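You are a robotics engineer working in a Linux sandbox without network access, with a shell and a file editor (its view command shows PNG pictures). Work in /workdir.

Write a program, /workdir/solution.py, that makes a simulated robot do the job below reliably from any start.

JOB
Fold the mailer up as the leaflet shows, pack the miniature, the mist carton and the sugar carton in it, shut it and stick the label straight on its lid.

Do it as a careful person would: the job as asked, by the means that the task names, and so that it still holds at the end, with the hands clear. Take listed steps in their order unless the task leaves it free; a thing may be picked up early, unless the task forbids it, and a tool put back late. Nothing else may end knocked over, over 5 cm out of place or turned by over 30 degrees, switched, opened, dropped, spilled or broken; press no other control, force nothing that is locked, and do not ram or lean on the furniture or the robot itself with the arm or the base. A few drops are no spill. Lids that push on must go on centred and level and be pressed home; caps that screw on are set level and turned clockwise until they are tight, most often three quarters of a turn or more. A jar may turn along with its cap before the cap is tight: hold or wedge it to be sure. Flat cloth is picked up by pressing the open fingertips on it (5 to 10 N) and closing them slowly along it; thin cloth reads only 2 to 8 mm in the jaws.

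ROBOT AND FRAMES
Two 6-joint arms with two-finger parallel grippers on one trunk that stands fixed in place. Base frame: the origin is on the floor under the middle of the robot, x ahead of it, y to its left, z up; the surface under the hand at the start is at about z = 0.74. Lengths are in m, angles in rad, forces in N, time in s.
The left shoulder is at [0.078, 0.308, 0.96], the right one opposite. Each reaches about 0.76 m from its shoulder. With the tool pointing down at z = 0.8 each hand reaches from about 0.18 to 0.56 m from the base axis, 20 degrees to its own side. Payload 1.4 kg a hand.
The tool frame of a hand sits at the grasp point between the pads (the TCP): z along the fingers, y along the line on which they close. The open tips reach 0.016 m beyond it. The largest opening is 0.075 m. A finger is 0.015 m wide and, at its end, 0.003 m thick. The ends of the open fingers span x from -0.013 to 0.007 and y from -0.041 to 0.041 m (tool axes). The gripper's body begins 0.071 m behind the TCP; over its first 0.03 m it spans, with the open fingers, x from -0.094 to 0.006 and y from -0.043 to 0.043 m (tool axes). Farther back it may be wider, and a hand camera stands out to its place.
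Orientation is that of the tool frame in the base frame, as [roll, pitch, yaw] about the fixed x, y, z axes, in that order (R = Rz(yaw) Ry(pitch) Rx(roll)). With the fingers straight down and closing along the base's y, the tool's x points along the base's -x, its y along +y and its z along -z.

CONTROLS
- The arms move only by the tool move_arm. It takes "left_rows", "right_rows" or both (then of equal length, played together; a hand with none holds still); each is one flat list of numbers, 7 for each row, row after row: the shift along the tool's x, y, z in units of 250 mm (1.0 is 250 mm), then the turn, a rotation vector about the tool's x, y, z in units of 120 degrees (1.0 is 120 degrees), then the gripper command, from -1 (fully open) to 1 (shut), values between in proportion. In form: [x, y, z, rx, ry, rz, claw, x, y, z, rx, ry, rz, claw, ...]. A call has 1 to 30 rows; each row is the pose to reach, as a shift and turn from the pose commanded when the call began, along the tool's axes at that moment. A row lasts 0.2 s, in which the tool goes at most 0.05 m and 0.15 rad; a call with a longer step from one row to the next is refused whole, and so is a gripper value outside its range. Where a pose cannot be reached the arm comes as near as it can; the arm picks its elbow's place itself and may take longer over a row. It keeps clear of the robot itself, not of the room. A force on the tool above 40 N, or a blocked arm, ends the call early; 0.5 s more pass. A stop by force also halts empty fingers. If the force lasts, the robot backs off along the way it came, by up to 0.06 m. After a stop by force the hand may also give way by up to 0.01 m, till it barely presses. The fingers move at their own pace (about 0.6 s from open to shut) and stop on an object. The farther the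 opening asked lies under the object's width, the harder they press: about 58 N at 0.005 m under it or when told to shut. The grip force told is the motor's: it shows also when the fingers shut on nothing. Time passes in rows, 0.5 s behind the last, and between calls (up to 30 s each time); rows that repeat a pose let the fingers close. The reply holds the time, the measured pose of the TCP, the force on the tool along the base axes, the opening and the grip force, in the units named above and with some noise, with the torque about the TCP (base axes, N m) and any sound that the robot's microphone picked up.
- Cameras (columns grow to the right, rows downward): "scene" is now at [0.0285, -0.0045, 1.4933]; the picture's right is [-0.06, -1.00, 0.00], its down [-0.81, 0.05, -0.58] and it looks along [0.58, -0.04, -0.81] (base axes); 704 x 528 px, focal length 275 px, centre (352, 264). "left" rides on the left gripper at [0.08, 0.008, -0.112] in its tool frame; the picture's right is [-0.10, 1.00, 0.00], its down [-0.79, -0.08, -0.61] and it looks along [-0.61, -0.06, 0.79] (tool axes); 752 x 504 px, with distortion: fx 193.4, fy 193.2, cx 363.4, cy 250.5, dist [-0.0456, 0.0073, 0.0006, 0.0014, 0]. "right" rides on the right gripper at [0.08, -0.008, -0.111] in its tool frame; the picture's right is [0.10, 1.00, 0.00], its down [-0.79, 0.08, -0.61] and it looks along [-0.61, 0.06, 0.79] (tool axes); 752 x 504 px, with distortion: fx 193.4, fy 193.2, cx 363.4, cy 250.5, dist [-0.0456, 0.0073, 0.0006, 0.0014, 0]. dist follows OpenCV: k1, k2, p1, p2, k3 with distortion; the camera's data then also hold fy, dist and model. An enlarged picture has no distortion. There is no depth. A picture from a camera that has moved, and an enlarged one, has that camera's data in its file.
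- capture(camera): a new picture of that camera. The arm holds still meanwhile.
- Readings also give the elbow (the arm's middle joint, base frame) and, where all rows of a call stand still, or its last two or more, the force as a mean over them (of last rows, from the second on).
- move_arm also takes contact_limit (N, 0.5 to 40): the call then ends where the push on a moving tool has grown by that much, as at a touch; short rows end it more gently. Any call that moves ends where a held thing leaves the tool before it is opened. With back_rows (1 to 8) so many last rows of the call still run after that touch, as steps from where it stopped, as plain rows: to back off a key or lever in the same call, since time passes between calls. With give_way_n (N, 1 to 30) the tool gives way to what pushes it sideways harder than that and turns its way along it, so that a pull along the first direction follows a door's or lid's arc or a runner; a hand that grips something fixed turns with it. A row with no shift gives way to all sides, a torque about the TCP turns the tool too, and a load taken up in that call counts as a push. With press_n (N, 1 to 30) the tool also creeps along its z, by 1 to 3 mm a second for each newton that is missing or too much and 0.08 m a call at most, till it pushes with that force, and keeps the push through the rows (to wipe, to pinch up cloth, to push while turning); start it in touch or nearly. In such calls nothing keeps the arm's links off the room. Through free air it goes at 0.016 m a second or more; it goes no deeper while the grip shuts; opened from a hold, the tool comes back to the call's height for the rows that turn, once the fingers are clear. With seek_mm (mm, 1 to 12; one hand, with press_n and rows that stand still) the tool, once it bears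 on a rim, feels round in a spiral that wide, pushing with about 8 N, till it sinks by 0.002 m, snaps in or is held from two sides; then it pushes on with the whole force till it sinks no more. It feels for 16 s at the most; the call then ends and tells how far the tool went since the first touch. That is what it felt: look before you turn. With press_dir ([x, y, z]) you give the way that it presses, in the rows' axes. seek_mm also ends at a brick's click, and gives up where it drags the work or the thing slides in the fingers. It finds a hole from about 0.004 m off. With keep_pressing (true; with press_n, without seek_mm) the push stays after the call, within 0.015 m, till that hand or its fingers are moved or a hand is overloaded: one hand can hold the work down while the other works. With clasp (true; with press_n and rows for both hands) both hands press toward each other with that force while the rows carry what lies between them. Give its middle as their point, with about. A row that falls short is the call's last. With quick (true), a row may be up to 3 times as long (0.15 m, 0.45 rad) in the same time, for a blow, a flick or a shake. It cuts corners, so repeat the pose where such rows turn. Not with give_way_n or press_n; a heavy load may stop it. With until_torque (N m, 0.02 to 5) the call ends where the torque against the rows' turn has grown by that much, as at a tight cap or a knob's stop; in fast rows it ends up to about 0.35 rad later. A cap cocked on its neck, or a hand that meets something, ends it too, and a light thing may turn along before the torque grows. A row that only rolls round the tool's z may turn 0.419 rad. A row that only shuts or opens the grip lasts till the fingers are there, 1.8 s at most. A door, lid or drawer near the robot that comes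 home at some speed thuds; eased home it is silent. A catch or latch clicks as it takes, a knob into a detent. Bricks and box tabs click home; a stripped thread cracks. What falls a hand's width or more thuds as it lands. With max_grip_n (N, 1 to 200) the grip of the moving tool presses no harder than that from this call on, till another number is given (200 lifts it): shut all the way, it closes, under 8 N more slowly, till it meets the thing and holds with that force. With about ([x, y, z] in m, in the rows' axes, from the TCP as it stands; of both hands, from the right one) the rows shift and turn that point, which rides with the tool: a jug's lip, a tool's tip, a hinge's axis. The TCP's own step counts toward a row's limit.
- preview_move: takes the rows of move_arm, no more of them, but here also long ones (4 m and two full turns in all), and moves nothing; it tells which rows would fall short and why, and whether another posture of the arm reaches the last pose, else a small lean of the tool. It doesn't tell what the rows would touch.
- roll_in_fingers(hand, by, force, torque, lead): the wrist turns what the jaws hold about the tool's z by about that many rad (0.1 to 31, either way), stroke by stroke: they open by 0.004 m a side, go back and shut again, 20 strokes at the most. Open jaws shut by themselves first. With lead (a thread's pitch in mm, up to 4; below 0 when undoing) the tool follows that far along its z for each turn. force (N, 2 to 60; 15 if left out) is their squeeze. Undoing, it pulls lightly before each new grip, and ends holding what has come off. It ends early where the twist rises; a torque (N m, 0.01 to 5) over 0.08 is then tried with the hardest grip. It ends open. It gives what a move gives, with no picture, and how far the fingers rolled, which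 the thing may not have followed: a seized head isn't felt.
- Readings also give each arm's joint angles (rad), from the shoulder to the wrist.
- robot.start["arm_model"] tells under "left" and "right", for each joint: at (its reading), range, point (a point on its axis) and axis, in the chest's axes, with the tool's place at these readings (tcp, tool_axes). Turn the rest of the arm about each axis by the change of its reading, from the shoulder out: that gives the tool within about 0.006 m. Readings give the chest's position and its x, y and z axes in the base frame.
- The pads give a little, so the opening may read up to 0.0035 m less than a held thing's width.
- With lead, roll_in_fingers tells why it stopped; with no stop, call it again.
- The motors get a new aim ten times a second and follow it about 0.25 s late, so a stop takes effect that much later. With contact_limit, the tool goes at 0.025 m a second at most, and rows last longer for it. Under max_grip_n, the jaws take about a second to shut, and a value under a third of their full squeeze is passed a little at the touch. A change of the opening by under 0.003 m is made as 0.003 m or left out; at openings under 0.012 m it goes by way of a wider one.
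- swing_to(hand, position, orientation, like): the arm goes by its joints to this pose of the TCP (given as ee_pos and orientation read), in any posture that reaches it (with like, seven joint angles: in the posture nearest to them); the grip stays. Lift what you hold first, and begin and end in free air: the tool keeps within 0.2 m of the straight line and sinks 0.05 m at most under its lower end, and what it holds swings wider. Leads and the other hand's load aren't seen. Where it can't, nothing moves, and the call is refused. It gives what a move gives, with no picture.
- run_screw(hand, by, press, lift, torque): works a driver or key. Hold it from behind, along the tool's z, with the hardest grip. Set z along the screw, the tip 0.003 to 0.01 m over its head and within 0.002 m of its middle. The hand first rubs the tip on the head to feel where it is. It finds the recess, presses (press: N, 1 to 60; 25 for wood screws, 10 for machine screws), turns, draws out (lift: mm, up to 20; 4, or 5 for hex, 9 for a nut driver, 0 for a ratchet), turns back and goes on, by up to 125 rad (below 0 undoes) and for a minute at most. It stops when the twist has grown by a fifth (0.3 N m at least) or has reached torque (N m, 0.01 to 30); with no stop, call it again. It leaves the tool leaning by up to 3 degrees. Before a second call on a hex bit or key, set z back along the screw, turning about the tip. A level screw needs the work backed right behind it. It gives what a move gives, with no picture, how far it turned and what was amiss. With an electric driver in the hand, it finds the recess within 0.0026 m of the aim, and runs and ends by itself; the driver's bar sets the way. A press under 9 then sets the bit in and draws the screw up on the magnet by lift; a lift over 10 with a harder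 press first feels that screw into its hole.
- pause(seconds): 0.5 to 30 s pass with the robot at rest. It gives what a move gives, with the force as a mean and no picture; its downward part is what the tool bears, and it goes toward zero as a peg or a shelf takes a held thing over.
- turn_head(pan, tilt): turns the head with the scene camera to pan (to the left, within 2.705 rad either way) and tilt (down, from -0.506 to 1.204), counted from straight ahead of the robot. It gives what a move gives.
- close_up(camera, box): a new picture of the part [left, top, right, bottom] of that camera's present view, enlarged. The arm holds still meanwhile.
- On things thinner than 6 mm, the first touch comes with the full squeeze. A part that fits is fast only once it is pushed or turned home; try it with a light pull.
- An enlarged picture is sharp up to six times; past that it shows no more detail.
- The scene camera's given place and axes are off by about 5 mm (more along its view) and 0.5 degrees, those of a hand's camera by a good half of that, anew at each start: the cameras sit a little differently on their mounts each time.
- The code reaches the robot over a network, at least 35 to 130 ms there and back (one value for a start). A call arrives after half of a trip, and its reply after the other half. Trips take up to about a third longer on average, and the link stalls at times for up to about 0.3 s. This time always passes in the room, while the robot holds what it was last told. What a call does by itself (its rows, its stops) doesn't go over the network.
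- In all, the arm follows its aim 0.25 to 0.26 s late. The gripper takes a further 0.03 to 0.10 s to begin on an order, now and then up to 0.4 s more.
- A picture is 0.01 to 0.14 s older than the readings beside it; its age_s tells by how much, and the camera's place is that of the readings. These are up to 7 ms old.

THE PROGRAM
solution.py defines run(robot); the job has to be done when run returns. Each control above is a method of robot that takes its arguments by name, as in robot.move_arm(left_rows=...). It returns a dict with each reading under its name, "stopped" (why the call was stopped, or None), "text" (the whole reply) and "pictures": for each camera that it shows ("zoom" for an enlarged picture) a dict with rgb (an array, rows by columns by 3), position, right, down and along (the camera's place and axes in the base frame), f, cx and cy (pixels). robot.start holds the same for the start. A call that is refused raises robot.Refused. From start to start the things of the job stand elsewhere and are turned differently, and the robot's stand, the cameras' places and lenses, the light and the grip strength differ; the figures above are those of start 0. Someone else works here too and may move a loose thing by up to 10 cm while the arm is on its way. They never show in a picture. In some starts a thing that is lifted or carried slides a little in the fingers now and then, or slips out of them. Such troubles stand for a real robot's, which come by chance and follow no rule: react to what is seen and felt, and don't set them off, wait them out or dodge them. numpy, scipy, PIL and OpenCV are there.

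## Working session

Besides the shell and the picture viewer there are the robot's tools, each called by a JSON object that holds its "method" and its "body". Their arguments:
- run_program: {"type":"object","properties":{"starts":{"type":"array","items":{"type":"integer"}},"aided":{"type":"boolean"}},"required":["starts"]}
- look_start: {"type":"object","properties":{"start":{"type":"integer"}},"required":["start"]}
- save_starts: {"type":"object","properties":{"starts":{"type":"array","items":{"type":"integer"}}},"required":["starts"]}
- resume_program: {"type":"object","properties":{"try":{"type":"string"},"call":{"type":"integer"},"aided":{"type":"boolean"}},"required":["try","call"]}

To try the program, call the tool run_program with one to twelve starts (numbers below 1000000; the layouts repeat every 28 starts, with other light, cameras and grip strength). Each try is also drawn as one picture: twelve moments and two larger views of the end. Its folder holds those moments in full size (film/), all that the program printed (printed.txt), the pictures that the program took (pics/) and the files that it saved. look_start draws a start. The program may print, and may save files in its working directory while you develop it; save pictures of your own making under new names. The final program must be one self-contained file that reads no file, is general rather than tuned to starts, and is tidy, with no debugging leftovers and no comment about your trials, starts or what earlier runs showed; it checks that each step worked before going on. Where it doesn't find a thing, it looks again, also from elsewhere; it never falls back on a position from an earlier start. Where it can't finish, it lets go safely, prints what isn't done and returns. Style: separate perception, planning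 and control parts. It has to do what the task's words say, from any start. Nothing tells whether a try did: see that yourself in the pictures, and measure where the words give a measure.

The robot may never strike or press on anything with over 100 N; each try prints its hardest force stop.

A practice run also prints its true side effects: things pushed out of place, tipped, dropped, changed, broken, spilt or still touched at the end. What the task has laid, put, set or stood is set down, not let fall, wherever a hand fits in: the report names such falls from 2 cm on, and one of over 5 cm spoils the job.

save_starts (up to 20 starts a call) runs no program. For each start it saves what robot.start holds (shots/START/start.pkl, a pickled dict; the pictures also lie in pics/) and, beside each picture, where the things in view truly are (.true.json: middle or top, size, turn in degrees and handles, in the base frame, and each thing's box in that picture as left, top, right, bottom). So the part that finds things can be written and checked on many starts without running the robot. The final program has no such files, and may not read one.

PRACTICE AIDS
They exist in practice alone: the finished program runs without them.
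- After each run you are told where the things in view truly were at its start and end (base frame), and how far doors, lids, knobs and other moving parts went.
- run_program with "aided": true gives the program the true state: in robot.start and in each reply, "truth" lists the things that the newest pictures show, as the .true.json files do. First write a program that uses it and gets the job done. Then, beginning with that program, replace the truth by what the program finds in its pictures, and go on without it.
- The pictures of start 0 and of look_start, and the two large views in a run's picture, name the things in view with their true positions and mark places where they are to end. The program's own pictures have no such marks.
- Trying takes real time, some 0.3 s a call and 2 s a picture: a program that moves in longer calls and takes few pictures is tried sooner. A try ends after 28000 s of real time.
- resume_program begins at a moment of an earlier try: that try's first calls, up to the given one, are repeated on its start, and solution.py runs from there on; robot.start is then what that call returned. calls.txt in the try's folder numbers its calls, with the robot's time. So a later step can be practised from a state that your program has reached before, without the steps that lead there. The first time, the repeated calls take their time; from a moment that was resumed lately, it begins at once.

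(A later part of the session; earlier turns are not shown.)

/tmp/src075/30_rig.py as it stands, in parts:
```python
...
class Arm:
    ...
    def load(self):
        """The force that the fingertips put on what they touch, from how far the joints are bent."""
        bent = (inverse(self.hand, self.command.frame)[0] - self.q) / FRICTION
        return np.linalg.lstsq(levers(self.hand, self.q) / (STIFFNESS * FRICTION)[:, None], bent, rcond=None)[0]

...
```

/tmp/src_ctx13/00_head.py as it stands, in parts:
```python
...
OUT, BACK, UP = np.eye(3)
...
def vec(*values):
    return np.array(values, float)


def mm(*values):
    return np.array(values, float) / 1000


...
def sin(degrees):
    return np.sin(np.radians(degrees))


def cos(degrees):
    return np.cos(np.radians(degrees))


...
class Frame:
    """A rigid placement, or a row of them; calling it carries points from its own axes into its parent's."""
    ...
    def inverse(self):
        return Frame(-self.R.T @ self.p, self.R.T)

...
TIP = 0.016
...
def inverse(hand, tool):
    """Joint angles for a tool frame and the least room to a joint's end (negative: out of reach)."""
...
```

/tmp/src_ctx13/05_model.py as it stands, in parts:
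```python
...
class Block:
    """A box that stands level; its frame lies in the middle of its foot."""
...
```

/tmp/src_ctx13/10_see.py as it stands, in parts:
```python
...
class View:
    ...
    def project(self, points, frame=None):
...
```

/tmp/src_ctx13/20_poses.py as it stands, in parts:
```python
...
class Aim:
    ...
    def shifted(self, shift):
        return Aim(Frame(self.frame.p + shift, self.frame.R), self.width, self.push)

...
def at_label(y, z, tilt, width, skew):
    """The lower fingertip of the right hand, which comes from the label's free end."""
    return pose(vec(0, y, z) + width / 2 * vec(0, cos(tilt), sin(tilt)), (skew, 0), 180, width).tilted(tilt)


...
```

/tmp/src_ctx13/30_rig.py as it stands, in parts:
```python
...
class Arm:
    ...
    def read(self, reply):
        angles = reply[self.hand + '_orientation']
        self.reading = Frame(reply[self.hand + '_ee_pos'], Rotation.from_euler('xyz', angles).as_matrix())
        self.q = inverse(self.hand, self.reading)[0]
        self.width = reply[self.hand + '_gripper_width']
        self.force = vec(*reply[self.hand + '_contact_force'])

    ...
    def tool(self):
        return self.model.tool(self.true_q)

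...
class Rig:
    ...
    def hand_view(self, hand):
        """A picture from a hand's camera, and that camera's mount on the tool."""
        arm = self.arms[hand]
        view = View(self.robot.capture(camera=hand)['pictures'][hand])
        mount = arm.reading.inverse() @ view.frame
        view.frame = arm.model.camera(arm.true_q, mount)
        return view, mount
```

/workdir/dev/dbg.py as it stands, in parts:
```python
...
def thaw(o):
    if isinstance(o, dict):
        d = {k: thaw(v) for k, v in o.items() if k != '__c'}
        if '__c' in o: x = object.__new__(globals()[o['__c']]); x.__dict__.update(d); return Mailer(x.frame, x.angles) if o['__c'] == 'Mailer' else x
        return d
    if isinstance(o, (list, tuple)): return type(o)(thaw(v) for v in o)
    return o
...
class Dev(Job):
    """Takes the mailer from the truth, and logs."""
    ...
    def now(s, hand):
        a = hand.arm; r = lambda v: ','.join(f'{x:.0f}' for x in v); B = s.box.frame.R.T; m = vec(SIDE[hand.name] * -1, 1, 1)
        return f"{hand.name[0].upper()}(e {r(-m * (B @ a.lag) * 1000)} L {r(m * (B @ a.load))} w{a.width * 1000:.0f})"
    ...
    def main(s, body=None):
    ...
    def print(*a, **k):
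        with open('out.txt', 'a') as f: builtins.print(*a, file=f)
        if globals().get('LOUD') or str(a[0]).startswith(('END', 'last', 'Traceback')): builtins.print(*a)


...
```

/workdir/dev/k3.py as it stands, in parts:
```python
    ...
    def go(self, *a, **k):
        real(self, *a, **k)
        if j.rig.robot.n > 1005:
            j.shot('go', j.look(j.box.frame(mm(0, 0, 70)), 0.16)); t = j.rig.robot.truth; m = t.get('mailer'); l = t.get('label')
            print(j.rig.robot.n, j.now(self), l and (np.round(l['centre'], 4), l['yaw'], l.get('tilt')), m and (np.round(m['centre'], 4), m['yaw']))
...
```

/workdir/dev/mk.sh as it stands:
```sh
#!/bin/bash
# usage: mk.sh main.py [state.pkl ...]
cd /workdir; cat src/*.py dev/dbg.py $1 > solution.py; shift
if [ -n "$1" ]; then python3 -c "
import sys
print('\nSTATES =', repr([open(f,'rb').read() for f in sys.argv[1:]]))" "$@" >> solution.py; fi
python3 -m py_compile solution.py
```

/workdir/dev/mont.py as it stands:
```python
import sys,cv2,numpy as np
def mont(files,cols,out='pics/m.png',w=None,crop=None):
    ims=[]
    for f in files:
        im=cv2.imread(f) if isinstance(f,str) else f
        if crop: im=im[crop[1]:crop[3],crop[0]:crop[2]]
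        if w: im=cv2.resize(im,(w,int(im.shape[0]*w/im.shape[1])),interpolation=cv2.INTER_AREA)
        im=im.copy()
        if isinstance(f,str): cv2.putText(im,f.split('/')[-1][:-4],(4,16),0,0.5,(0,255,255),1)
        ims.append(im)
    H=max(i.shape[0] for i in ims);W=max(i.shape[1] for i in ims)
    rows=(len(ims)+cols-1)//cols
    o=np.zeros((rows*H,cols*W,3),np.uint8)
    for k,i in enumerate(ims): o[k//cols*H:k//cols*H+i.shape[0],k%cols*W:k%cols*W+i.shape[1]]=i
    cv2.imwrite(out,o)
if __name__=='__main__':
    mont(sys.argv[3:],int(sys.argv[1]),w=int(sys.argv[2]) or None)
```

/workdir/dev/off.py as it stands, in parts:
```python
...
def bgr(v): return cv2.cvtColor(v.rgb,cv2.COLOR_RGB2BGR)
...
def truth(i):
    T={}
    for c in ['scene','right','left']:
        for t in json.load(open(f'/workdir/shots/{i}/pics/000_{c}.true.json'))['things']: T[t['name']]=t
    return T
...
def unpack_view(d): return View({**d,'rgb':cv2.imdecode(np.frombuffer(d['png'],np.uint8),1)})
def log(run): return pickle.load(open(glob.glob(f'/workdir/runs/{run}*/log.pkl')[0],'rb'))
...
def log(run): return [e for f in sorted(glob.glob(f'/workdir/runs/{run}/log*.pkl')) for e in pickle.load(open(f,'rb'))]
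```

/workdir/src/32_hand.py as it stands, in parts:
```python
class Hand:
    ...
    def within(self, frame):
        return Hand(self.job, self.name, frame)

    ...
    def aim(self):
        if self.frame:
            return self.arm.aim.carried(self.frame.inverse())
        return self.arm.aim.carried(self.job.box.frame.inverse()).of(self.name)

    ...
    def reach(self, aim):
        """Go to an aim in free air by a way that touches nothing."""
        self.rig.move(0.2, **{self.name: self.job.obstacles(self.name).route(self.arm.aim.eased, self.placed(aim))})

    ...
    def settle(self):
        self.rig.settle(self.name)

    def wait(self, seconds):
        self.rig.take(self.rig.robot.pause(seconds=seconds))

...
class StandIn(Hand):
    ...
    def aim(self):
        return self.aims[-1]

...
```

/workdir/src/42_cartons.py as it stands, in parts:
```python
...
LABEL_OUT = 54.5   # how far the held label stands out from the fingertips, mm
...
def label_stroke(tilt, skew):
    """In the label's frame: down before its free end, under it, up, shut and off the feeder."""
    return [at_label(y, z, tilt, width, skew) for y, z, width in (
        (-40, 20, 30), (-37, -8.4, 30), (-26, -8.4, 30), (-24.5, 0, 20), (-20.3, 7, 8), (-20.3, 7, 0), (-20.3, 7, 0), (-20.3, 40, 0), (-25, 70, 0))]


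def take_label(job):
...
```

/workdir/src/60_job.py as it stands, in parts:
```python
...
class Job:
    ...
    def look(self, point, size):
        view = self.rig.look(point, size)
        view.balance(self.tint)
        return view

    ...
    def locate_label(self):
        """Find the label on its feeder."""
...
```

```bash
cd /workdir && cat > dev/k4.py <<'EOF'

def run(robot):
    j = Dev(robot); pics = []
    def tell(tag):
        v = j.rig.hand_view('right')[0]; z = j.look(j.R.arm.aim.tips, 0.13); pics.append((tag, v.rgb, z.rgb)); l = j.rig.robot.truth.get('label')
        print(j.rig.robot.n, tag, j.now(j.R), j.rig.reply['right_gripper_width'], j.rig.reply['right_gripper_force'], l and (np.round(j.R.arm.tool.inverse()(j.C(vec(*l['centre']))) * 1000, 1), l['yaw'], l.get('tilt')))
    def body():
        j.locate_label(); hand, stroke = j.R.within(j.label), label_stroke(j.tilt, j.skew)
        hand.reach(stroke[0].shifted(0.025 * UP)); hand.go(*stroke[:2], speed=0.1); hand.settle()
        hand.go(*stroke[2:-1], speed=0.03, max_grip_n=200); tell('up40')
        hand.go(stroke[-1], speed=0.05); tell('up70')
        j.held['right'] = Block(Frame(vec(0, 0, TIP)), mm(66, 4, LABEL_OUT))
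        hover = at_label(36 - LABEL_OUT * cos(28), 99.5 + LABEL_OUT * sin(28), 62, 0, j.skew)
        for k in range(3):
            j.R.reach(hover); tell('hover'); j.R.wait(5); tell('wait')
            hand.reach(stroke[-1]); tell('back')
    j.main(body); pickle.dump(pics, open('pics.pkl', 'wb'))
EOF
bash dev/mk.sh dev/k4.py runs/087_start8/state987.pkl
```

```text
(no output)
```

{"method": "resume_program", "body": {"try": "087_start8", "call": 987, "aided": true}}

```text
start 8: the program ran to its end; ended at 1107 s after 52 calls; force stops 0; side effects: gs label is still touched; picture: runs/090_start8/film.png
truly, at the start (base frame, m): mailer middle [0.329, -0.158, 0.741], turned -113.0 degrees; miniature middle [0.333, 0.326, 0.75], turned -147.0 degrees; mailer inside top [0.333, -0.16, 0.743], turned -113.0 degrees; mist carton middle [0.526, -0.019, 0.748], turned 43.0 degrees; sugar carton middle [0.511, 0.215, 0.748], turned -66.0 degrees; label middle [0.478, -0.415, 0.815], turned -77.0 degrees; mailer front wall middle [0.256, -0.127, 0.741], turned to 0.0 degrees (shut 90.0, open 0.0); mailer back wall middle [0.403, -0.189, 0.741], turned to -0.0 degrees (shut 90.0, open 0.0); mailer left front ear middle [0.3, -0.026, 0.741], turned to -0.0 degrees (shut 90.0, open 0.0); mailer right front ear middle [0.214, -0.229, 0.741], turned to -0.0 degrees (shut 90.0, open 0.0); mailer left outer wall middle [0.379, -0.041, 0.741], turned to -0.0 degrees (shut 90.0, open 0.0); mailer right outer wall middle [0.28, -0.275, 0.741], turned to -0.0 degrees (shut 90.0, open 0.0); mailer left back ear middle [0.445, -0.087, 0.741], turned to 0.0 degrees (shut 90.0, open 0.0); mailer right back ear middle [0.358, -0.29, 0.741], turned to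 0.0 degrees (shut 90.0, open 0.0); mailer left wall top middle [0.394, -0.007, 0.741], turned to -0.0 degrees (shut 90.0, open 0.0); mailer right wall top middle [0.265, -0.309, 0.741], turned to -0.0 degrees (shut 90.0, open 0.0)
truly, at the end (base frame, m): label middle [0.466, -0.417, 0.863], turned -77.0 degrees; label feeder middle [0.527, -0.404, 0.777], turned -77.0 degrees; mailer right wall top middle [0.409, -0.11, 0.809], turned to 82.2 degrees (shut 90.0, open 0.0); mailer right outer wall middle [0.409, -0.113, 0.775], turned to 89.6 degrees (shut 90.0, open 0.0); mailer right inner wall middle [0.408, -0.106, 0.777], turned to 97.1 degrees (shut 90.0, open 0.0); mailer lid middle [0.4, -0.02, 0.806], turned to 91.5 degrees (shut 90.0, open 0.0); mailer front wall middle [0.353, -0.024, 0.775], turned to 89.2 degrees (shut 90.0, open 0.0)
truly, parts that move: mailer front wall turns from 90 (shut) to 0 (open) degrees: 0 at the start, 0 to 89.2 on the way, 89.2 at the end; mailer back wall turns from 90 (shut) to 0 (open) degrees: -0 at the start, -0 to 91.1 on the way, 91.1 at the end; mailer left front ear turns from 90 (shut) to 0 (open) degrees: -0 at the start, -0 to 89.4 on the way, 89.4 at the end; mailer right front ear turns from 90 (shut) to 0 (open) degrees: -0 at the start, -0 to -0 on the way, -0 at the end; mailer left outer wall turns from 90 (shut) to 0 (open) degrees: -0 at the start, -0 to 89.6 on the way, 89.6 at the end; mailer right outer wall turns from 90 (shut) to 0 (open) degrees: -0 at the start, -0 to 89.6 on the way, 89.6 at the end; mailer left back ear turns from 90 (shut) to 0 (open) degrees: 0 at the start, 0 to 0 on the way, 0 at the end; mailer right back ear turns from 90 (shut) to 0 (open) degrees: 0 at the start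, 0 to 0 on the way, 0 at the end
last state 1039 t 1107.2
```

```bash
cd /workdir && cat runs/090_start8/out.txt | cut -c1-170; python3 -c "
import pickle,cv2,numpy as np
P=pickle.load(open('runs/090_start8/pics.pkl','rb'))
sel=[0,1,2,3,8,9]
rows=[np.hstack([cv2.resize(P[i][1][170:400,250:490],(240,230)) for i in sel]),np.hstack([cv2.resize(P[i][2][:,90:630],(240,230),interpolation=cv2.INTER_AREA) for i in sel])]
cv2.imwrite('pics/m.png',np.vstack(rows)[...,::-1])"
```

```text
1002 up40 R(e -3,2,2 L 1,-1,1 w0) 0.0003 55.2 (array([-9. , -1.6, 36.2]), -77.0, 47)
1006 up70 R(e -1,1,1 L 1,-1,1 w0) 0.0003 55.0 (array([-8.9, -2.9, 35.6]), -77.0, 52)
1010 hover R(e 0,-1,-1 L 0,0,0 w0) 0.0003 54.7 (array([-9.7, -1.2, 36.2]), -85.0, 31)
1013 wait R(e 0,-2,-1 L 0,0,0 w0) 0.0003 55.0 (array([-9.7, -1. , 36.2]), -85.0, 31)
1017 back R(e 1,0,-1 L 0,-0,1 w0) 0.0003 55.1 (array([-9. , -3.6, 36.8]), -77.0, 53)
1021 hover R(e -0,-1,1 L 2,-2,2 w0) 0.0003 55.3 (array([-10. ,  -1.8,  37. ]), -85.0, 31)
1024 wait R(e -1,-1,0 L 2,-2,2 w0) 0.0003 55.0 (array([-10. ,  -1.7,  37. ]), -85.0, 31)
1028 back R(e -0,-0,-0 L 1,0,1 w0) 0.0003 55.7 (array([-9.2, -3.5, 37.9]), -77.0, 53)
1032 hover R(e -0,1,0 L 2,-2,2 w0) 0.0003 54.7 (array([-9.9, -1.3, 37.3]), -85.0, 31)
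1035 wait R(e -0,1,0 L 2,-2,2 w0) 0.0003 54.8 (array([-9.9, -1.3, 37.3]), -85.0, 31)
1039 back R(e 0,-1,-1 L 0,0,0 w0) 0.0003 55.2 (array([-8.7, -3.1, 39. ]), -77.0, 53)
last state 1039 t 1107.2
```

View /workdir/pics/m.png

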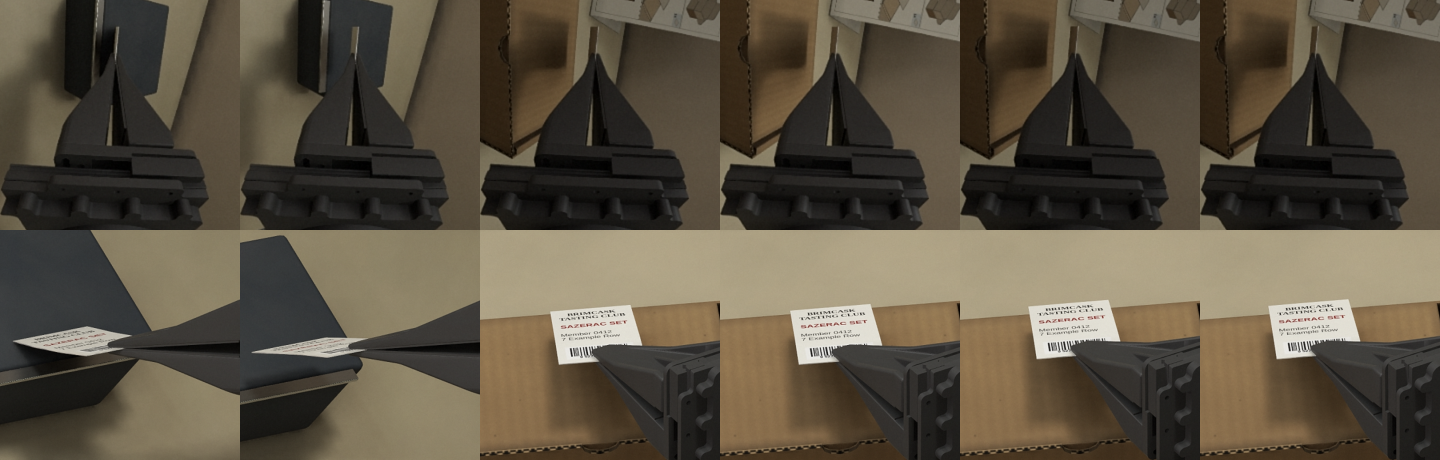

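```bash
cd /workdir && python3 - <<'EOF'
s=open('dev/k4.py').read()
i=s.index('    def body'); k=s.index('    j.main')
s=s[:i]+'''    def body():
        take_label(j)
        j.held['right'] = Block(Frame(vec(0, 0, TIP)), mm(66, 4, LABEL_OUT))
        j.R.reach(at_label(36 - LABEL_OUT * cos(28), 99.5 + LABEL_OUT * sin(28), 62, 0, j.skew))
        for k in range(10): tell('hover')
'''+s[k:]
open('dev/k5.py','w').write(s)
EOF
bash dev/mk.sh dev/k5.py runs/087_start8/state987.pkl; for r in 087 088 089 090; do sed -n '988,1006p' runs/${r}_start8/calls.txt | grep move_arm | tr '\n' ';'; echo; done
```

```text
991 1048.4 s move_arm;993 1049.8 s move_arm;995 1050.6 s move_arm;997 1051.4 s move_arm;999 1054.4 s move_arm;1001 1055.8 s move_arm;1003 1061.3 s move_arm;
992 1048.2 s move_arm;994 1049.6 s move_arm;996 1050.4 s move_arm;998 1051.2 s move_arm;1000 1054.2 s move_arm;1002 1055.6 s move_arm;1004 1061.1 s move_arm;
992 1048.4 s move_arm;994 1049.8 s move_arm;996 1050.6 s move_arm;998 1051.4 s move_arm;1000 1054.4 s move_arm;1002 1055.8 s move_arm;1004 1061.3 s move_arm;
992 1048.2 s move_arm;994 1049.6 s move_arm;996 1050.4 s move_arm;998 1051.2 s move_arm;1000 1054.2 s move_arm;1004 1055.8 s move_arm;
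```

{"method": "resume_program", "body": {"try": "087_start8", "call": 987, "aided": true}}

```text
start 8: the program ran to its end; ended at 1063 s after 37 calls; force stops 0; side effects: gs label is still touched; picture: runs/091_start8/film.png
truly, at the start (base frame, m): mailer middle [0.329, -0.158, 0.741], turned -113.0 degrees; miniature middle [0.333, 0.326, 0.75], turned -147.0 degrees; mailer inside top [0.333, -0.16, 0.743], turned -113.0 degrees; mist carton middle [0.526, -0.019, 0.748], turned 43.0 degrees; sugar carton middle [0.511, 0.215, 0.748], turned -66.0 degrees; label middle [0.478, -0.415, 0.815], turned -77.0 degrees; mailer front wall middle [0.256, -0.127, 0.741], turned to 0.0 degrees (shut 90.0, open 0.0); mailer back wall middle [0.403, -0.189, 0.741], turned to -0.0 degrees (shut 90.0, open 0.0); mailer left front ear middle [0.3, -0.026, 0.741], turned to -0.0 degrees (shut 90.0, open 0.0); mailer right front ear middle [0.214, -0.229, 0.741], turned to -0.0 degrees (shut 90.0, open 0.0); mailer left outer wall middle [0.379, -0.041, 0.741], turned to -0.0 degrees (shut 90.0, open 0.0); mailer right outer wall middle [0.28, -0.275, 0.741], turned to -0.0 degrees (shut 90.0, open 0.0); mailer left back ear middle [0.445, -0.087, 0.741], turned to 0.0 degrees (shut 90.0, open 0.0); mailer right back ear middle [0.358, -0.29, 0.741], turned to 0.0 degrees (shut 90.0, open 0.0); mailer left wall top middle [0.394, -0.007, 0.741], turned to -0.0 degrees (shut 90.0, open 0.0); mailer right wall top middle [0.265, -0.309, 0.741], turned to -0.0 degrees (shut 90.0, open 0.0)
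truly, at the end (base frame, m): mailer middle [0.4, -0.02, 0.742], turned -85.0 degrees; label middle [0.403, -0.021, 0.852], turned -84.0 degrees; mailer lid middle [0.4, -0.02, 0.806], turned to 91.5 degrees (shut 90.0, open 0.0); mailer tuck flap middle [0.356, -0.024, 0.774], turned to 88.1 degrees (shut 90.0, open 0.0); mailer front wall middle [0.353, -0.024, 0.775], turned to 89.2 degrees (shut 90.0, open 0.0); mailer right wall top middle [0.409, -0.11, 0.809], turned to 82.2 degrees (shut 90.0, open 0.0); mailer right lid wing middle [0.41, -0.097, 0.783], turned to 100.2 degrees (shut 90.0, open 0.0); mailer left wall top middle [0.392, 0.07, 0.808], turned to 94.8 degrees (shut 90.0, open 0.0); mailer back wall middle [0.446, -0.015, 0.775], turned to 91.1 degrees (shut 90.0, open 0.0); mailer right inner wall middle [0.408, -0.106, 0.777], turned to 97.1 degrees (shut 90.0, open 0.0); mailer left lid wing middle [0.395, 0.058, 0.783], turned to 100.6 degrees (shut 90.0, open 0.0); mailer right outer wall middle [0.409, -0.113, 0.775], turned to 89.6 degrees (shut 90.0, open 0.0); mailer left inner wall middle [0.392, 0.066, 0.775], turned to 84.5 degrees (shut 90.0, open 0.0); mailer left front ear middle [0.365, 0.067, 0.774], turned to 89.4 degrees (shut 90.0, open 0.0); mailer left outer wall middle [0.391, 0.073, 0.775], turned to 89.6 degrees (shut 90.0, open 0.0); label feeder middle [0.527, -0.404, 0.777], turned -77.0 degrees
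truly, parts that move: mailer front wall turns from 90 (shut) to 0 (open) degrees: 0 at the start, 0 to 89.2 on the way, 89.2 at the end; mailer back wall turns from 90 (shut) to 0 (open) degrees: -0 at the start, -0 to 91.1 on the way, 91.1 at the end; mailer left front ear turns from 90 (shut) to 0 (open) degrees: -0 at the start, -0 to 89.4 on the way, 89.4 at the end; mailer right front ear turns from 90 (shut) to 0 (open) degrees: -0 at the start, -0 to -0 on the way, -0 at the end; mailer left outer wall turns from 90 (shut) to 0 (open) degrees: -0 at the start, -0 to 89.6 on the way, 89.6 at the end; mailer right outer wall turns from 90 (shut) to 0 (open) degrees: -0 at the start, -0 to 89.6 on the way, 89.6 at the end; mailer left back ear turns from 90 (shut) to 0 (open) degrees: 0 at the start, 0 to 0 on the way, 0 at the end; mailer right back ear turns from 90 (shut) to 0 (open) degrees: 0 at the start, 0 to 0 on the way, 0 at the end
last state 1024 t 1061.2
```

```bash
cd /workdir && cat runs/091_start8/out.txt | cut -c1-170; cat > dev/lp.py <<'EOF'
import pickle,cv2,numpy as np,sys
P=pickle.load(open(f'/workdir/runs/{sys.argv[1]}/pics.pkl','rb'))
sel=list(map(int,sys.argv[2:]))
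rows=[np.hstack([cv2.resize(P[i][1][150:290,300:440],(240,230)) for i in sel]),np.hstack([cv2.resize(P[i][2][:,90:630],(240,230),interpolation=cv2.INTER_AREA) for i in sel])]
cv2.imwrite('/workdir/pics/m.png',np.vstack(rows)[...,::-1])
EOF
python3 dev/lp.py 091_start8 0 1 2 4 9
```

```text
1006 hover R(e -0,-1,-1 L 1,-1,1 w0) 0.0003 56.1 (array([-9.8, -2.1, 35.4]), -84.0, 32)
1008 hover R(e -0,-1,-1 L 1,-1,1 w0) 0.0003 56.1 (array([-9.8, -2.1, 35.4]), -84.0, 32)
1010 hover R(e -0,-1,-1 L 1,-1,1 w0) 0.0003 56.1 (array([-9.8, -2.1, 35.4]), -84.0, 32)
1012 hover R(e -0,-1,-1 L 1,-1,1 w0) 0.0003 56.1 (array([-9.8, -2.1, 35.4]), -84.0, 32)
1014 hover R(e -0,-1,-1 L 1,-1,1 w0) 0.0003 56.1 (array([-9.8, -2.1, 35.4]), -84.0, 32)
1016 hover R(e -0,-1,-1 L 1,-1,1 w0) 0.0003 56.1 (array([-9.8, -2.1, 35.4]), -84.0, 32)
1018 hover R(e -0,-1,-1 L 1,-1,1 w0) 0.0003 56.1 (array([-9.8, -2.1, 35.4]), -84.0, 32)
1020 hover R(e -0,-1,-1 L 1,-1,1 w0) 0.0003 56.1 (array([-9.8, -2.1, 35.4]), -84.0, 32)
1022 hover R(e -0,-1,-1 L 1,-1,1 w0) 0.0003 56.1 (array([-9.8, -2.1, 35.4]), -84.0, 32)
1024 hover R(e -0,-1,-1 L 1,-1,1 w0) 0.0003 56.1 (array([-9.8, -2.1, 35.4]), -84.0, 32)
last state 1024 t 1061.2
```

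```bash
cd /workdir && python3 - <<'EOF'
s=open('dev/k5.py').read()
s=s.replace("        take_label(j)\n","""        j.locate_label(); hand, stroke = j.R.within(j.label), label_stroke(j.tilt, j.skew); time.sleep(0.2)
        hand.reach(stroke[0].shifted(0.025 * UP)); hand.go(*stroke[:2], speed=0.1); hand.settle(); tell('before')
        hand.go(*stroke[2:-1], speed=0.03, max_grip_n=200); tell('up40')
        hand.go(stroke[-1], speed=0.05); tell('up70')
""").replace("for k in range(10): tell('hover')","for k in range(3): tell('hover'); j.R.wait(1)")
open('dev/k5.py','w').write(s)
EOF
bash dev/mk.sh dev/k5.py runs/087_start8/state987.pkl
```

```text
(no output)
```

{"method": "resume_program", "body": {"try": "087_start8", "call": 987, "aided": true}}

```text
start 8: the program ran to its end; ended at 1066 s after 30 calls; force stops 0; side effects: gs label is still touched; picture: runs/092_start8/film.png
truly, at the start (base frame, m): mailer middle [0.329, -0.158, 0.741], turned -113.0 degrees; miniature middle [0.333, 0.326, 0.75], turned -147.0 degrees; mailer inside top [0.333, -0.16, 0.743], turned -113.0 degrees; mist carton middle [0.526, -0.019, 0.748], turned 43.0 degrees; sugar carton middle [0.511, 0.215, 0.748], turned -66.0 degrees; label middle [0.478, -0.415, 0.815], turned -77.0 degrees; mailer front wall middle [0.256, -0.127, 0.741], turned to 0.0 degrees (shut 90.0, open 0.0); mailer back wall middle [0.403, -0.189, 0.741], turned to -0.0 degrees (shut 90.0, open 0.0); mailer left front ear middle [0.3, -0.026, 0.741], turned to -0.0 degrees (shut 90.0, open 0.0); mailer right front ear middle [0.214, -0.229, 0.741], turned to -0.0 degrees (shut 90.0, open 0.0); mailer left outer wall middle [0.379, -0.041, 0.741], turned to -0.0 degrees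 (shut 90.0, open 0.0); mailer right outer wall middle [0.28, -0.275, 0.741], turned to -0.0 degrees (shut 90.0, open 0.0); mailer left back ear middle [0.445, -0.087, 0.741], turned to 0.0 degrees (shut 90.0, open 0.0); mailer right back ear middle [0.358, -0.29, 0.741], turned to 0.0 degrees (shut 90.0, open 0.0); mailer left wall top middle [0.394, -0.007, 0.741], turned to -0.0 degrees (shut 90.0, open 0.0); mailer right wall top middle [0.265, -0.309, 0.741], turned to -0.0 degrees (shut 90.0, open 0.0)
truly, at the end (base frame, m): mailer middle [0.4, -0.02, 0.742], turned -85.0 degrees; label middle [0.402, -0.023, 0.852], turned -84.0 degrees; mailer lid middle [0.4, -0.02, 0.806], turned to 91.5 degrees (shut 90.0, open 0.0); mailer tuck flap middle [0.356, -0.024, 0.774], turned to 88.1 degrees (shut 90.0, open 0.0); mailer front wall middle [0.353, -0.024, 0.775], turned to 89.2 degrees (shut 90.0, open 0.0); mailer right wall top middle [0.409, -0.11, 0.809], turned to 82.2 degrees (shut 90.0, open 0.0); mailer right lid wing middle [0.41, -0.097, 0.783], turned to 100.2 degrees (shut 90.0, open 0.0); mailer left wall top middle [0.392, 0.07, 0.808], turned to 94.8 degrees (shut 90.0, open 0.0); mailer back wall middle [0.446, -0.015, 0.775], turned to 91.1 degrees (shut 90.0, open 0.0); mailer right inner wall middle [0.408, -0.106, 0.777], turned to 97.1 degrees (shut 90.0, open 0.0); mailer left lid wing middle [0.395, 0.058, 0.783], turned to 100.6 degrees (shut 90.0, open 0.0); mailer right outer wall middle [0.409, -0.113, 0.775], turned to 89.6 degrees (shut 90.0, open 0.0); mailer left inner wall middle [0.392, 0.066, 0.775], turned to 84.5 degrees (shut 90.0, open 0.0); mailer left front ear middle [0.365, 0.067, 0.774], turned to 89.4 degrees (shut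 90.0, open 0.0); mailer left outer wall middle [0.391, 0.073, 0.775], turned to 89.6 degrees (shut 90.0, open 0.0); label feeder middle [0.527, -0.404, 0.777], turned -77.0 degrees
truly, parts that move: mailer front wall turns from 90 (shut) to 0 (open) degrees: 0 at the start, 0 to 89.2 on the way, 89.2 at the end; mailer back wall turns from 90 (shut) to 0 (open) degrees: -0 at the start, -0 to 91.1 on the way, 91.1 at the end; mailer left front ear turns from 90 (shut) to 0 (open) degrees: -0 at the start, -0 to 89.4 on the way, 89.4 at the end; mailer right front ear turns from 90 (shut) to 0 (open) degrees: -0 at the start, -0 to -0 on the way, -0 at the end; mailer left outer wall turns from 90 (shut) to 0 (open) degrees: -0 at the start, -0 to 89.6 on the way, 89.6 at the end; mailer right outer wall turns from 90 (shut) to 0 (open) degrees: -0 at the start, -0 to 89.6 on the way, 89.6 at the end; mailer left back ear turns from 90 (shut) to 0 (open) degrees: 0 at the start, 0 to 0 on the way, 0 at the end; mailer right back ear turns from 90 (shut) to 0 (open) degrees: 0 at the start, 0 to 0 on the way, 0 at the end
last state 1017 t 1066.4
```

```bash
cd /workdir && cat runs/092_start8/out.txt | cut -c1-170; sed -n '988,1016p' runs/092_start8/calls.txt | grep move_arm | tr '\n' ';'; python3 dev/lp.py 092_start8 0 1 2 3 4 5
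```

```text
998 before R(e -0,-1,-1 L 1,-0,1 w30) 0.0301 0.1 (array([-6.4, 19.1, 31.5]), -77.0, 0)
1002 up40 R(e -1,2,1 L 1,-2,0 w0) 0.0003 56.6 (array([-8.7, -2.9, 32.8]), -77.0, 50)
1006 up70 R(e -3,2,2 L 2,-2,1 w0) 0.0003 56.4 (array([-8.4, -3.8, 33.7]), -77.0, 52)
1010 hover R(e 2,-1,-2 L -0,1,-0 w0) 0.0003 55.8 (array([-9.1, -1.9, 33.5]), -84.0, 31)
1013 hover R(e 2,-1,-2 L -0,0,0 w0) 0.0003 56.3 (array([-9.1, -1.7, 33.5]), -84.0, 31)
1016 hover R(e 2,-1,-2 L -0,0,0 w0) 0.0003 55.0 (array([-9.1, -1.7, 33.5]), -84.0, 31)
last state 1017 t 1066.4
992 1048.4 s move_arm;994 1049.8 s move_arm;996 1050.6 s move_arm;1000 1053.9 s move_arm;1004 1055.5 s move_arm;1008 1061.2 s move_arm;
```

```bash
cd /workdir && cat > /tmp/t3.py <<'EOF'
exec(open('/workdir/dev/off.py').read())
st=pickle.load(open('runs/089_start8/state1005.pkl','rb')); print({k:v for k,v in st['reply'].items() if 'right_gr' in k or k=='stopped'})
for r in sorted(glob.glob('runs/08[37]_start*')):
    L=pickle.load(open(sorted(glob.glob(r+'/log*.pkl'))[-1],'rb'))
    if len(L)<6: L=pickle.load(open(sorted(glob.glob(r+'/log*.pkl'))[-2],'rb'))+L
    e=[e for e in L if e['step']==14 and e['tag']=='observe' and e['arms']['right']['width']<0.005]
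    if e: e=e[-1]; l=e['T'].get('label'); print(r,e['arms']['right']['width'],l and (l['centre'][2],l['yaw'],l['tilt']))
EOF
python3 /tmp/t3.py
```

```text
{'stopped': None, 'right_gripper_width': 0.0001, 'right_gripper_force': 55.9}
runs/083_start140 0.0004 (0.851, -77.0, 31)
runs/083_start141 0.0003 (0.847, -77.0, 31)
runs/083_start145 0.0003 (0.852, -81.0, 31)
runs/083_start146 0.0004 (0.852, -77.0, 31)
runs/083_start152 0.0003 (0.855, -81.0, 30)
runs/083_start153 0.0003 (0.853, -83.0, 32)
runs/083_start156 0.0006 (0.844, -51.0, 60)
runs/083_start158 0.0003 (0.851, -86.0, 31)
runs/083_start159 0.0003 (0.853, -83.0, 31)
runs/087_start144 0.0003 (0.849, -75.0, 32)
runs/087_start151 0.0002 (0.85, -83.0, 31)
runs/087_start154 0.0004 (0.853, -83.0, 32)
runs/087_start156 0.0004 (0.852, -82.0, 30)
runs/087_start17 0.0002 (0.854, -83.0, 32)
runs/087_start173 0.0003 (0.852, -82.0, 32)
runs/087_start174 0.0003 (0.852, -70.0, 32)
runs/087_start177 0.0003 (0.851, -85.0, 31)
runs/087_start186 0.0002 (0.851, -84.0, 32)
runs/087_start187 0.0002 (0.853, -84.0, 31)
runs/087_start33 0.0003 (0.853, -83.0, 32)
runs/087_start8 0.0013 (0.854, -83.0, 23)
```

```bash
cd /workdir && ls runs/089_start8/film runs/089_start8/pics | tr '\n' ' '; ls runs/087_start8/pics | grep "^10[0-2]" | tr '\n' ' '; python3 -c "
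import cv2,numpy as np
a=cv2.imread('runs/087_start8/pics/1005_zoom.png'); b=cv2.imread('runs/089_start8/film.png'); print(a.shape,b.shape)
a=cv2.resize(a[130:400,220:520],None,fx=1.8,fy=1.8,interpolation=cv2.INTER_CUBIC); b=b[-a.shape[0]:]
cv2.imwrite('pics/m.png',np.hstack([a,b]))"
```

```text
runs/089_start8/film: 00_1044s.png 01_1044s.png 02_1044s.png 03_1044s.png 04_1044s.png 05_1044s.png 06_1044s.png 07_1044s.png 08_1044s.png 09_1076s.png 10_1076s.png 11_1076s.png  runs/089_start8/pics: 1044_zoom.json 1044_zoom.png 1045_scene.json 1045_scene.png 1046_zoom.json 1046_zoom.png 1047_zoom.json 1047_zoom.png 1062_zoom.json 1062_zoom.png 1065_zoom.json 1065_zoom.png 1070_zoom.json 1070_zoom.png 1073_zoom.json 1073_zoom.png 1076_zoom.json 1076_zoom.png 1079_zoom.json 1079_zoom.png 1082_zoom.json 1082_zoom.png 1085_zoom.json 1085_zoom.png 1088_zoom.json 1088_zoom.png 1013_zoom.json 1013_zoom.png 1016_zoom.json 1016_zoom.png 1019_zoom.json 1019_zoom.png [ WARN:0@0.008] global loadsave.cpp:275 findDecoder imread_('runs/087_start8/pics/1005_zoom.png'): can't open/read file: check file path/integrity
Traceback (most recent call last):
  File "<string>", line 3, in <module>
    a=cv2.imread('runs/087_start8/pics/1005_zoom.png'); b=cv2.imread('runs/089_start8/film.png'); print(a.shape,b.shape)
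                                                                                                        ^^^^^^^
AttributeError: 'NoneType' object has no attribute 'shape'
```

View /workdir/pics/m.png

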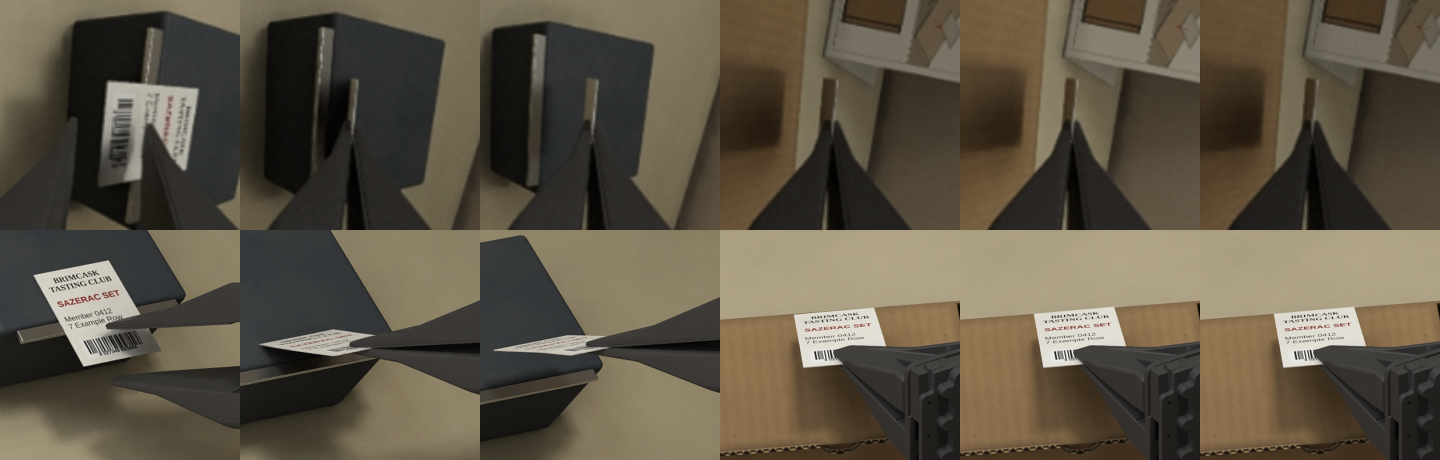

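```bash
cd /workdir && python3 - <<'EOF'
exec(open('/workdir/dev/off.py').read())
ims=[]
for r in ('087_start8','089_start8','083_start156','087_start33'):
    L=log(r); e=[e for e in L if e['step']==14 and e['tag']=='observe' and e['arms']['right']['width']<0.005][-1]
    v=unpack_view(e['view']); a=thaw(e['arms'])['right']; u=v.project(a.aim.tips).astype(int)
    im=cv2.resize(bgr(v)[u[1]-60:u[1]+40,u[0]-50:u[0]+70],None,fx=4,fy=4,interpolation=cv2.INTER_CUBIC); ims.append((255*(im/255.)**0.7).astype(np.uint8))
f=cv2.imread('runs/089_start8/film/11_1076s.png'); print(f.shape)
top=np.vstack([np.hstack(ims[:2]),np.hstack(ims[2:])]); h,w=f.shape[:2]
cv2.imwrite('pics/m.png',np.hstack([top,cv2.resize(f[h//6:-h//6,w//3:-w//3],(int(800*w/2/h),800))]))
EOF
```

```text
(400, 640, 3)
```

View /workdir/pics/m.png

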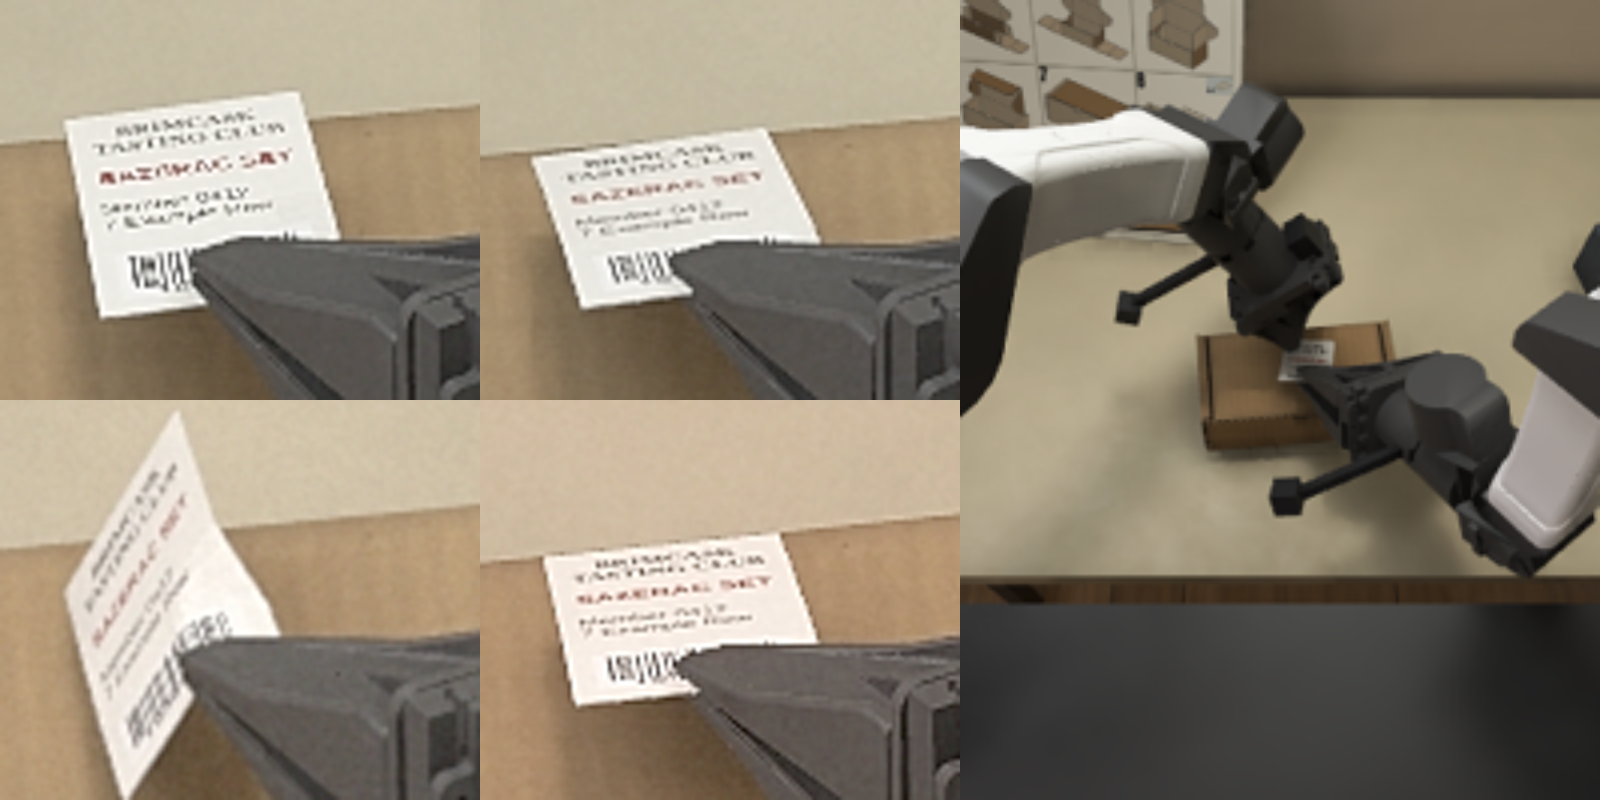

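```bash
cd /workdir && tail -7 runs/089_start8/out.txt | cut -c1-200; python3 - <<'EOF'
s=open('dev/k4.py').read()
i=s.index('    def body'); k=s.index('    j.main')
s=s[:i]+'''    def body():
        j.locate_label(); hand, stroke = j.R.within(j.label), label_stroke(j.tilt, j.skew); A = lambda y, z, w: at_label(y, z, j.tilt, w, j.skew)
        hand.reach(stroke[0].shifted(0.025 * UP))
        for w, g in ((8, 200), (4, 200), (0.05, 200), (8, 200), (0.05, 200), (8, 200), (0, 3), (8, 200), (0.05, 3), (30, 200)):
            hand.go(A(-40, 45, w), max_grip_n=g); print(w, g, j.rig.reply['right_gripper_width'], j.rig.reply['right_gripper_force'], j.rig.reply['t'])
        hand.go(*stroke[:2], speed=0.1); hand.settle()
        hand.go(*stroke[2:5], speed=0.03, max_grip_n=200); tell('8')
        hand.go(A(-20.3, 7, 4)); tell('4')
        hand.go(A(-20.3, 7, 0.05)); tell('0.05')
        hand.go(A(-20.3, 40, 0.05), speed=0.03); tell('up40')
        hand.go(A(-25, 70, 0.05), speed=0.05); tell('up70')
        j.held['right'] = Block(Frame(vec(0, 0, TIP)), mm(66, 4, LABEL_OUT))
        j.R.reach(at_label(36 - LABEL_OUT * cos(28), 99.5 + LABEL_OUT * sin(28), 62, 0.05, j.skew)); tell('hover')
'''+s[k:]
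open('dev/k5.py','w').write(s)
EOF
bash dev/mk.sh dev/k5.py runs/087_start8/state987.pkl
```

```text
ok 7
1025 L(e 2,18,-2 L -0,-2,-4 w0) (array([ 0.402, -0.028,  0.821]), -95.0, 27) (array([ 0.399, -0.02 ,  0.741]), -85.0)
ok 4
1028 L(e 2,18,-3 L -0,-2,-4 w0) (array([ 0.401, -0.028,  0.821]), -95.0, 28) (array([ 0.399, -0.02 ,  0.741]), -85.0)
ok 1
1031 L(e 3,18,-3 L -0,-2,-4 w0) (array([ 0.401, -0.028,  0.821]), -95.0, 29) (array([ 0.398, -0.02 ,  0.741]), -85.0)
ok -2
```

{"method": "resume_program", "body": {"try": "087_start8", "call": 987, "aided": true}}

```text
start 8: the program ran to its end; ended at 1076 s after 53 calls; force stops 0; side effects: gs label is still touched; picture: runs/093_start8/film.png
truly, at the start (base frame, m): mailer middle [0.329, -0.158, 0.741], turned -113.0 degrees; miniature middle [0.333, 0.326, 0.75], turned -147.0 degrees; mailer inside top [0.333, -0.16, 0.743], turned -113.0 degrees; mist carton middle [0.526, -0.019, 0.748], turned 43.0 degrees; sugar carton middle [0.511, 0.215, 0.748], turned -66.0 degrees; label middle [0.478, -0.415, 0.815], turned -77.0 degrees; mailer front wall middle [0.256, -0.127, 0.741], turned to 0.0 degrees (shut 90.0, open 0.0); mailer back wall middle [0.403, -0.189, 0.741], turned to -0.0 degrees (shut 90.0, open 0.0); mailer left front ear middle [0.3, -0.026, 0.741], turned to -0.0 degrees (shut 90.0, open 0.0); mailer right front ear middle [0.214, -0.229, 0.741], turned to -0.0 degrees (shut 90.0, open 0.0); mailer left outer wall middle [0.379, -0.041, 0.741], turned to -0.0 degrees (shut 90.0, open 0.0); mailer right outer wall middle [0.28, -0.275, 0.741], turned to -0.0 degrees (shut 90.0, open 0.0); mailer left back ear middle [0.445, -0.087, 0.741], turned to 0.0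 degrees (shut 90.0, open 0.0); mailer right back ear middle [0.358, -0.29, 0.741], turned to 0.0 degrees (shut 90.0, open 0.0); mailer left wall top middle [0.394, -0.007, 0.741], turned to -0.0 degrees (shut 90.0, open 0.0); mailer right wall top middle [0.265, -0.309, 0.741], turned to -0.0 degrees (shut 90.0, open 0.0)
truly, at the end (base frame, m): mailer middle [0.4, -0.02, 0.742], turned -85.0 degrees; label middle [0.404, -0.019, 0.852], turned -84.0 degrees; mailer lid middle [0.4, -0.02, 0.806], turned to 91.5 degrees (shut 90.0, open 0.0); mailer tuck flap middle [0.356, -0.024, 0.774], turned to 88.1 degrees (shut 90.0, open 0.0); mailer front wall middle [0.353, -0.024, 0.775], turned to 89.2 degrees (shut 90.0, open 0.0); mailer right wall top middle [0.409, -0.11, 0.809], turned to 82.2 degrees (shut 90.0, open 0.0); mailer right lid wing middle [0.41, -0.097, 0.783], turned to 100.2 degrees (shut 90.0, open 0.0); mailer left wall top middle [0.392, 0.07, 0.808], turned to 94.8 degrees (shut 90.0, open 0.0); mailer back wall middle [0.446, -0.015, 0.775], turned to 91.1 degrees (shut 90.0, open 0.0); mailer left lid wing middle [0.395, 0.058, 0.783], turned to 100.6 degrees (shut 90.0, open 0.0); mailer right inner wall middle [0.408, -0.106, 0.777], turned to 97.1 degrees (shut 90.0, open 0.0); mailer right outer wall middle [0.409, -0.113, 0.775], turned to 89.6 degrees (shut 90.0, open 0.0); mailer left inner wall middle [0.392, 0.066, 0.775], turned to 84.5 degrees (shut 90.0, open 0.0); mailer left front ear middle [0.365, 0.067, 0.774], turned to 89.4 degrees (shut 90.0, open 0.0); mailer left outer wall middle [0.391, 0.073, 0.775], turned to 89.6 degrees (shut 90.0, open 0.0); label feeder middle [0.527, -0.404, 0.777], turned -77.0 degrees
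truly, parts that move: mailer front wall turns from 90 (shut) to 0 (open) degrees: 0 at the start, 0 to 89.2 on the way, 89.2 at the end; mailer back wall turns from 90 (shut) to 0 (open) degrees: -0 at the start, -0 to 91.1 on the way, 91.1 at the end; mailer left front ear turns from 90 (shut) to 0 (open) degrees: -0 at the start, -0 to 89.4 on the way, 89.4 at the end; mailer right front ear turns from 90 (shut) to 0 (open) degrees: -0 at the start, -0 to -0 on the way, -0 at the end; mailer left outer wall turns from 90 (shut) to 0 (open) degrees: -0 at the start, -0 to 89.6 on the way, 89.6 at the end; mailer right outer wall turns from 90 (shut) to 0 (open) degrees: -0 at the start, -0 to 89.6 on the way, 89.6 at the end; mailer left back ear turns from 90 (shut) to 0 (open) degrees: 0 at the start, 0 to 0 on the way, 0 at the end; mailer right back ear turns from 90 (shut) to 0 (open) degrees: 0 at the start, 0 to 0 on the way, 0 at the end
last state 1040 t 1075.9
```

```bash
cd /workdir && cat runs/093_start8/out.txt | cut -c1-170; python3 dev/lp.py 093_start8 0 1 2 3 4 5
```

```text
8 200 0.0081 0.0 1049.5
4 200 0.0031 0.1 1050.8
0.05 200 0.0 43.0 1051.6
8 200 0.008 0.0 1052.9
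0.05 200 0.0 42.6 1054.2
8 200 0.008 0.0 1055.5
0 3 0.0 0.1 1056.8
8 200 0.008 0.1 1058.1
0.05 3 0.0 0.1 1059.0
30 200 0.0302 0.0 1060.0
1020 8 R(e 0,-0,-2 L 1,-1,1 w8) 0.0081 0.1 (array([-5.6, 13.5, 28.4]), -77.0, 0)
1024 4 R(e -1,0,-0 L 1,-1,0 w4) 0.0041 0.6 (array([-6.2, 14.2, 28.1]), -77.0, 0)
1028 0.05 R(e -0,4,4 L 1,-1,-1 w0) 0.0003 55.4 (array([-5.5, 13.8, 29.6]), -77.0, 0)
1032 up40 R(e -1,0,1 L 1,-1,0 w0) 0.0003 56.4 (array([-9.5, -0.1, 35.8]), -77.0, 47)
1036 up70 R(e -1,1,1 L 1,-1,1 w0) 0.0003 56.2 (array([-8.7, -3.5, 37. ]), -77.0, 52)
1040 hover R(e -2,-1,-1 L 3,-3,3 w0) 0.0003 55.4 (array([-9.8, -1.6, 36.5]), -84.0, 32)
last state 1040 t 1075.9
```

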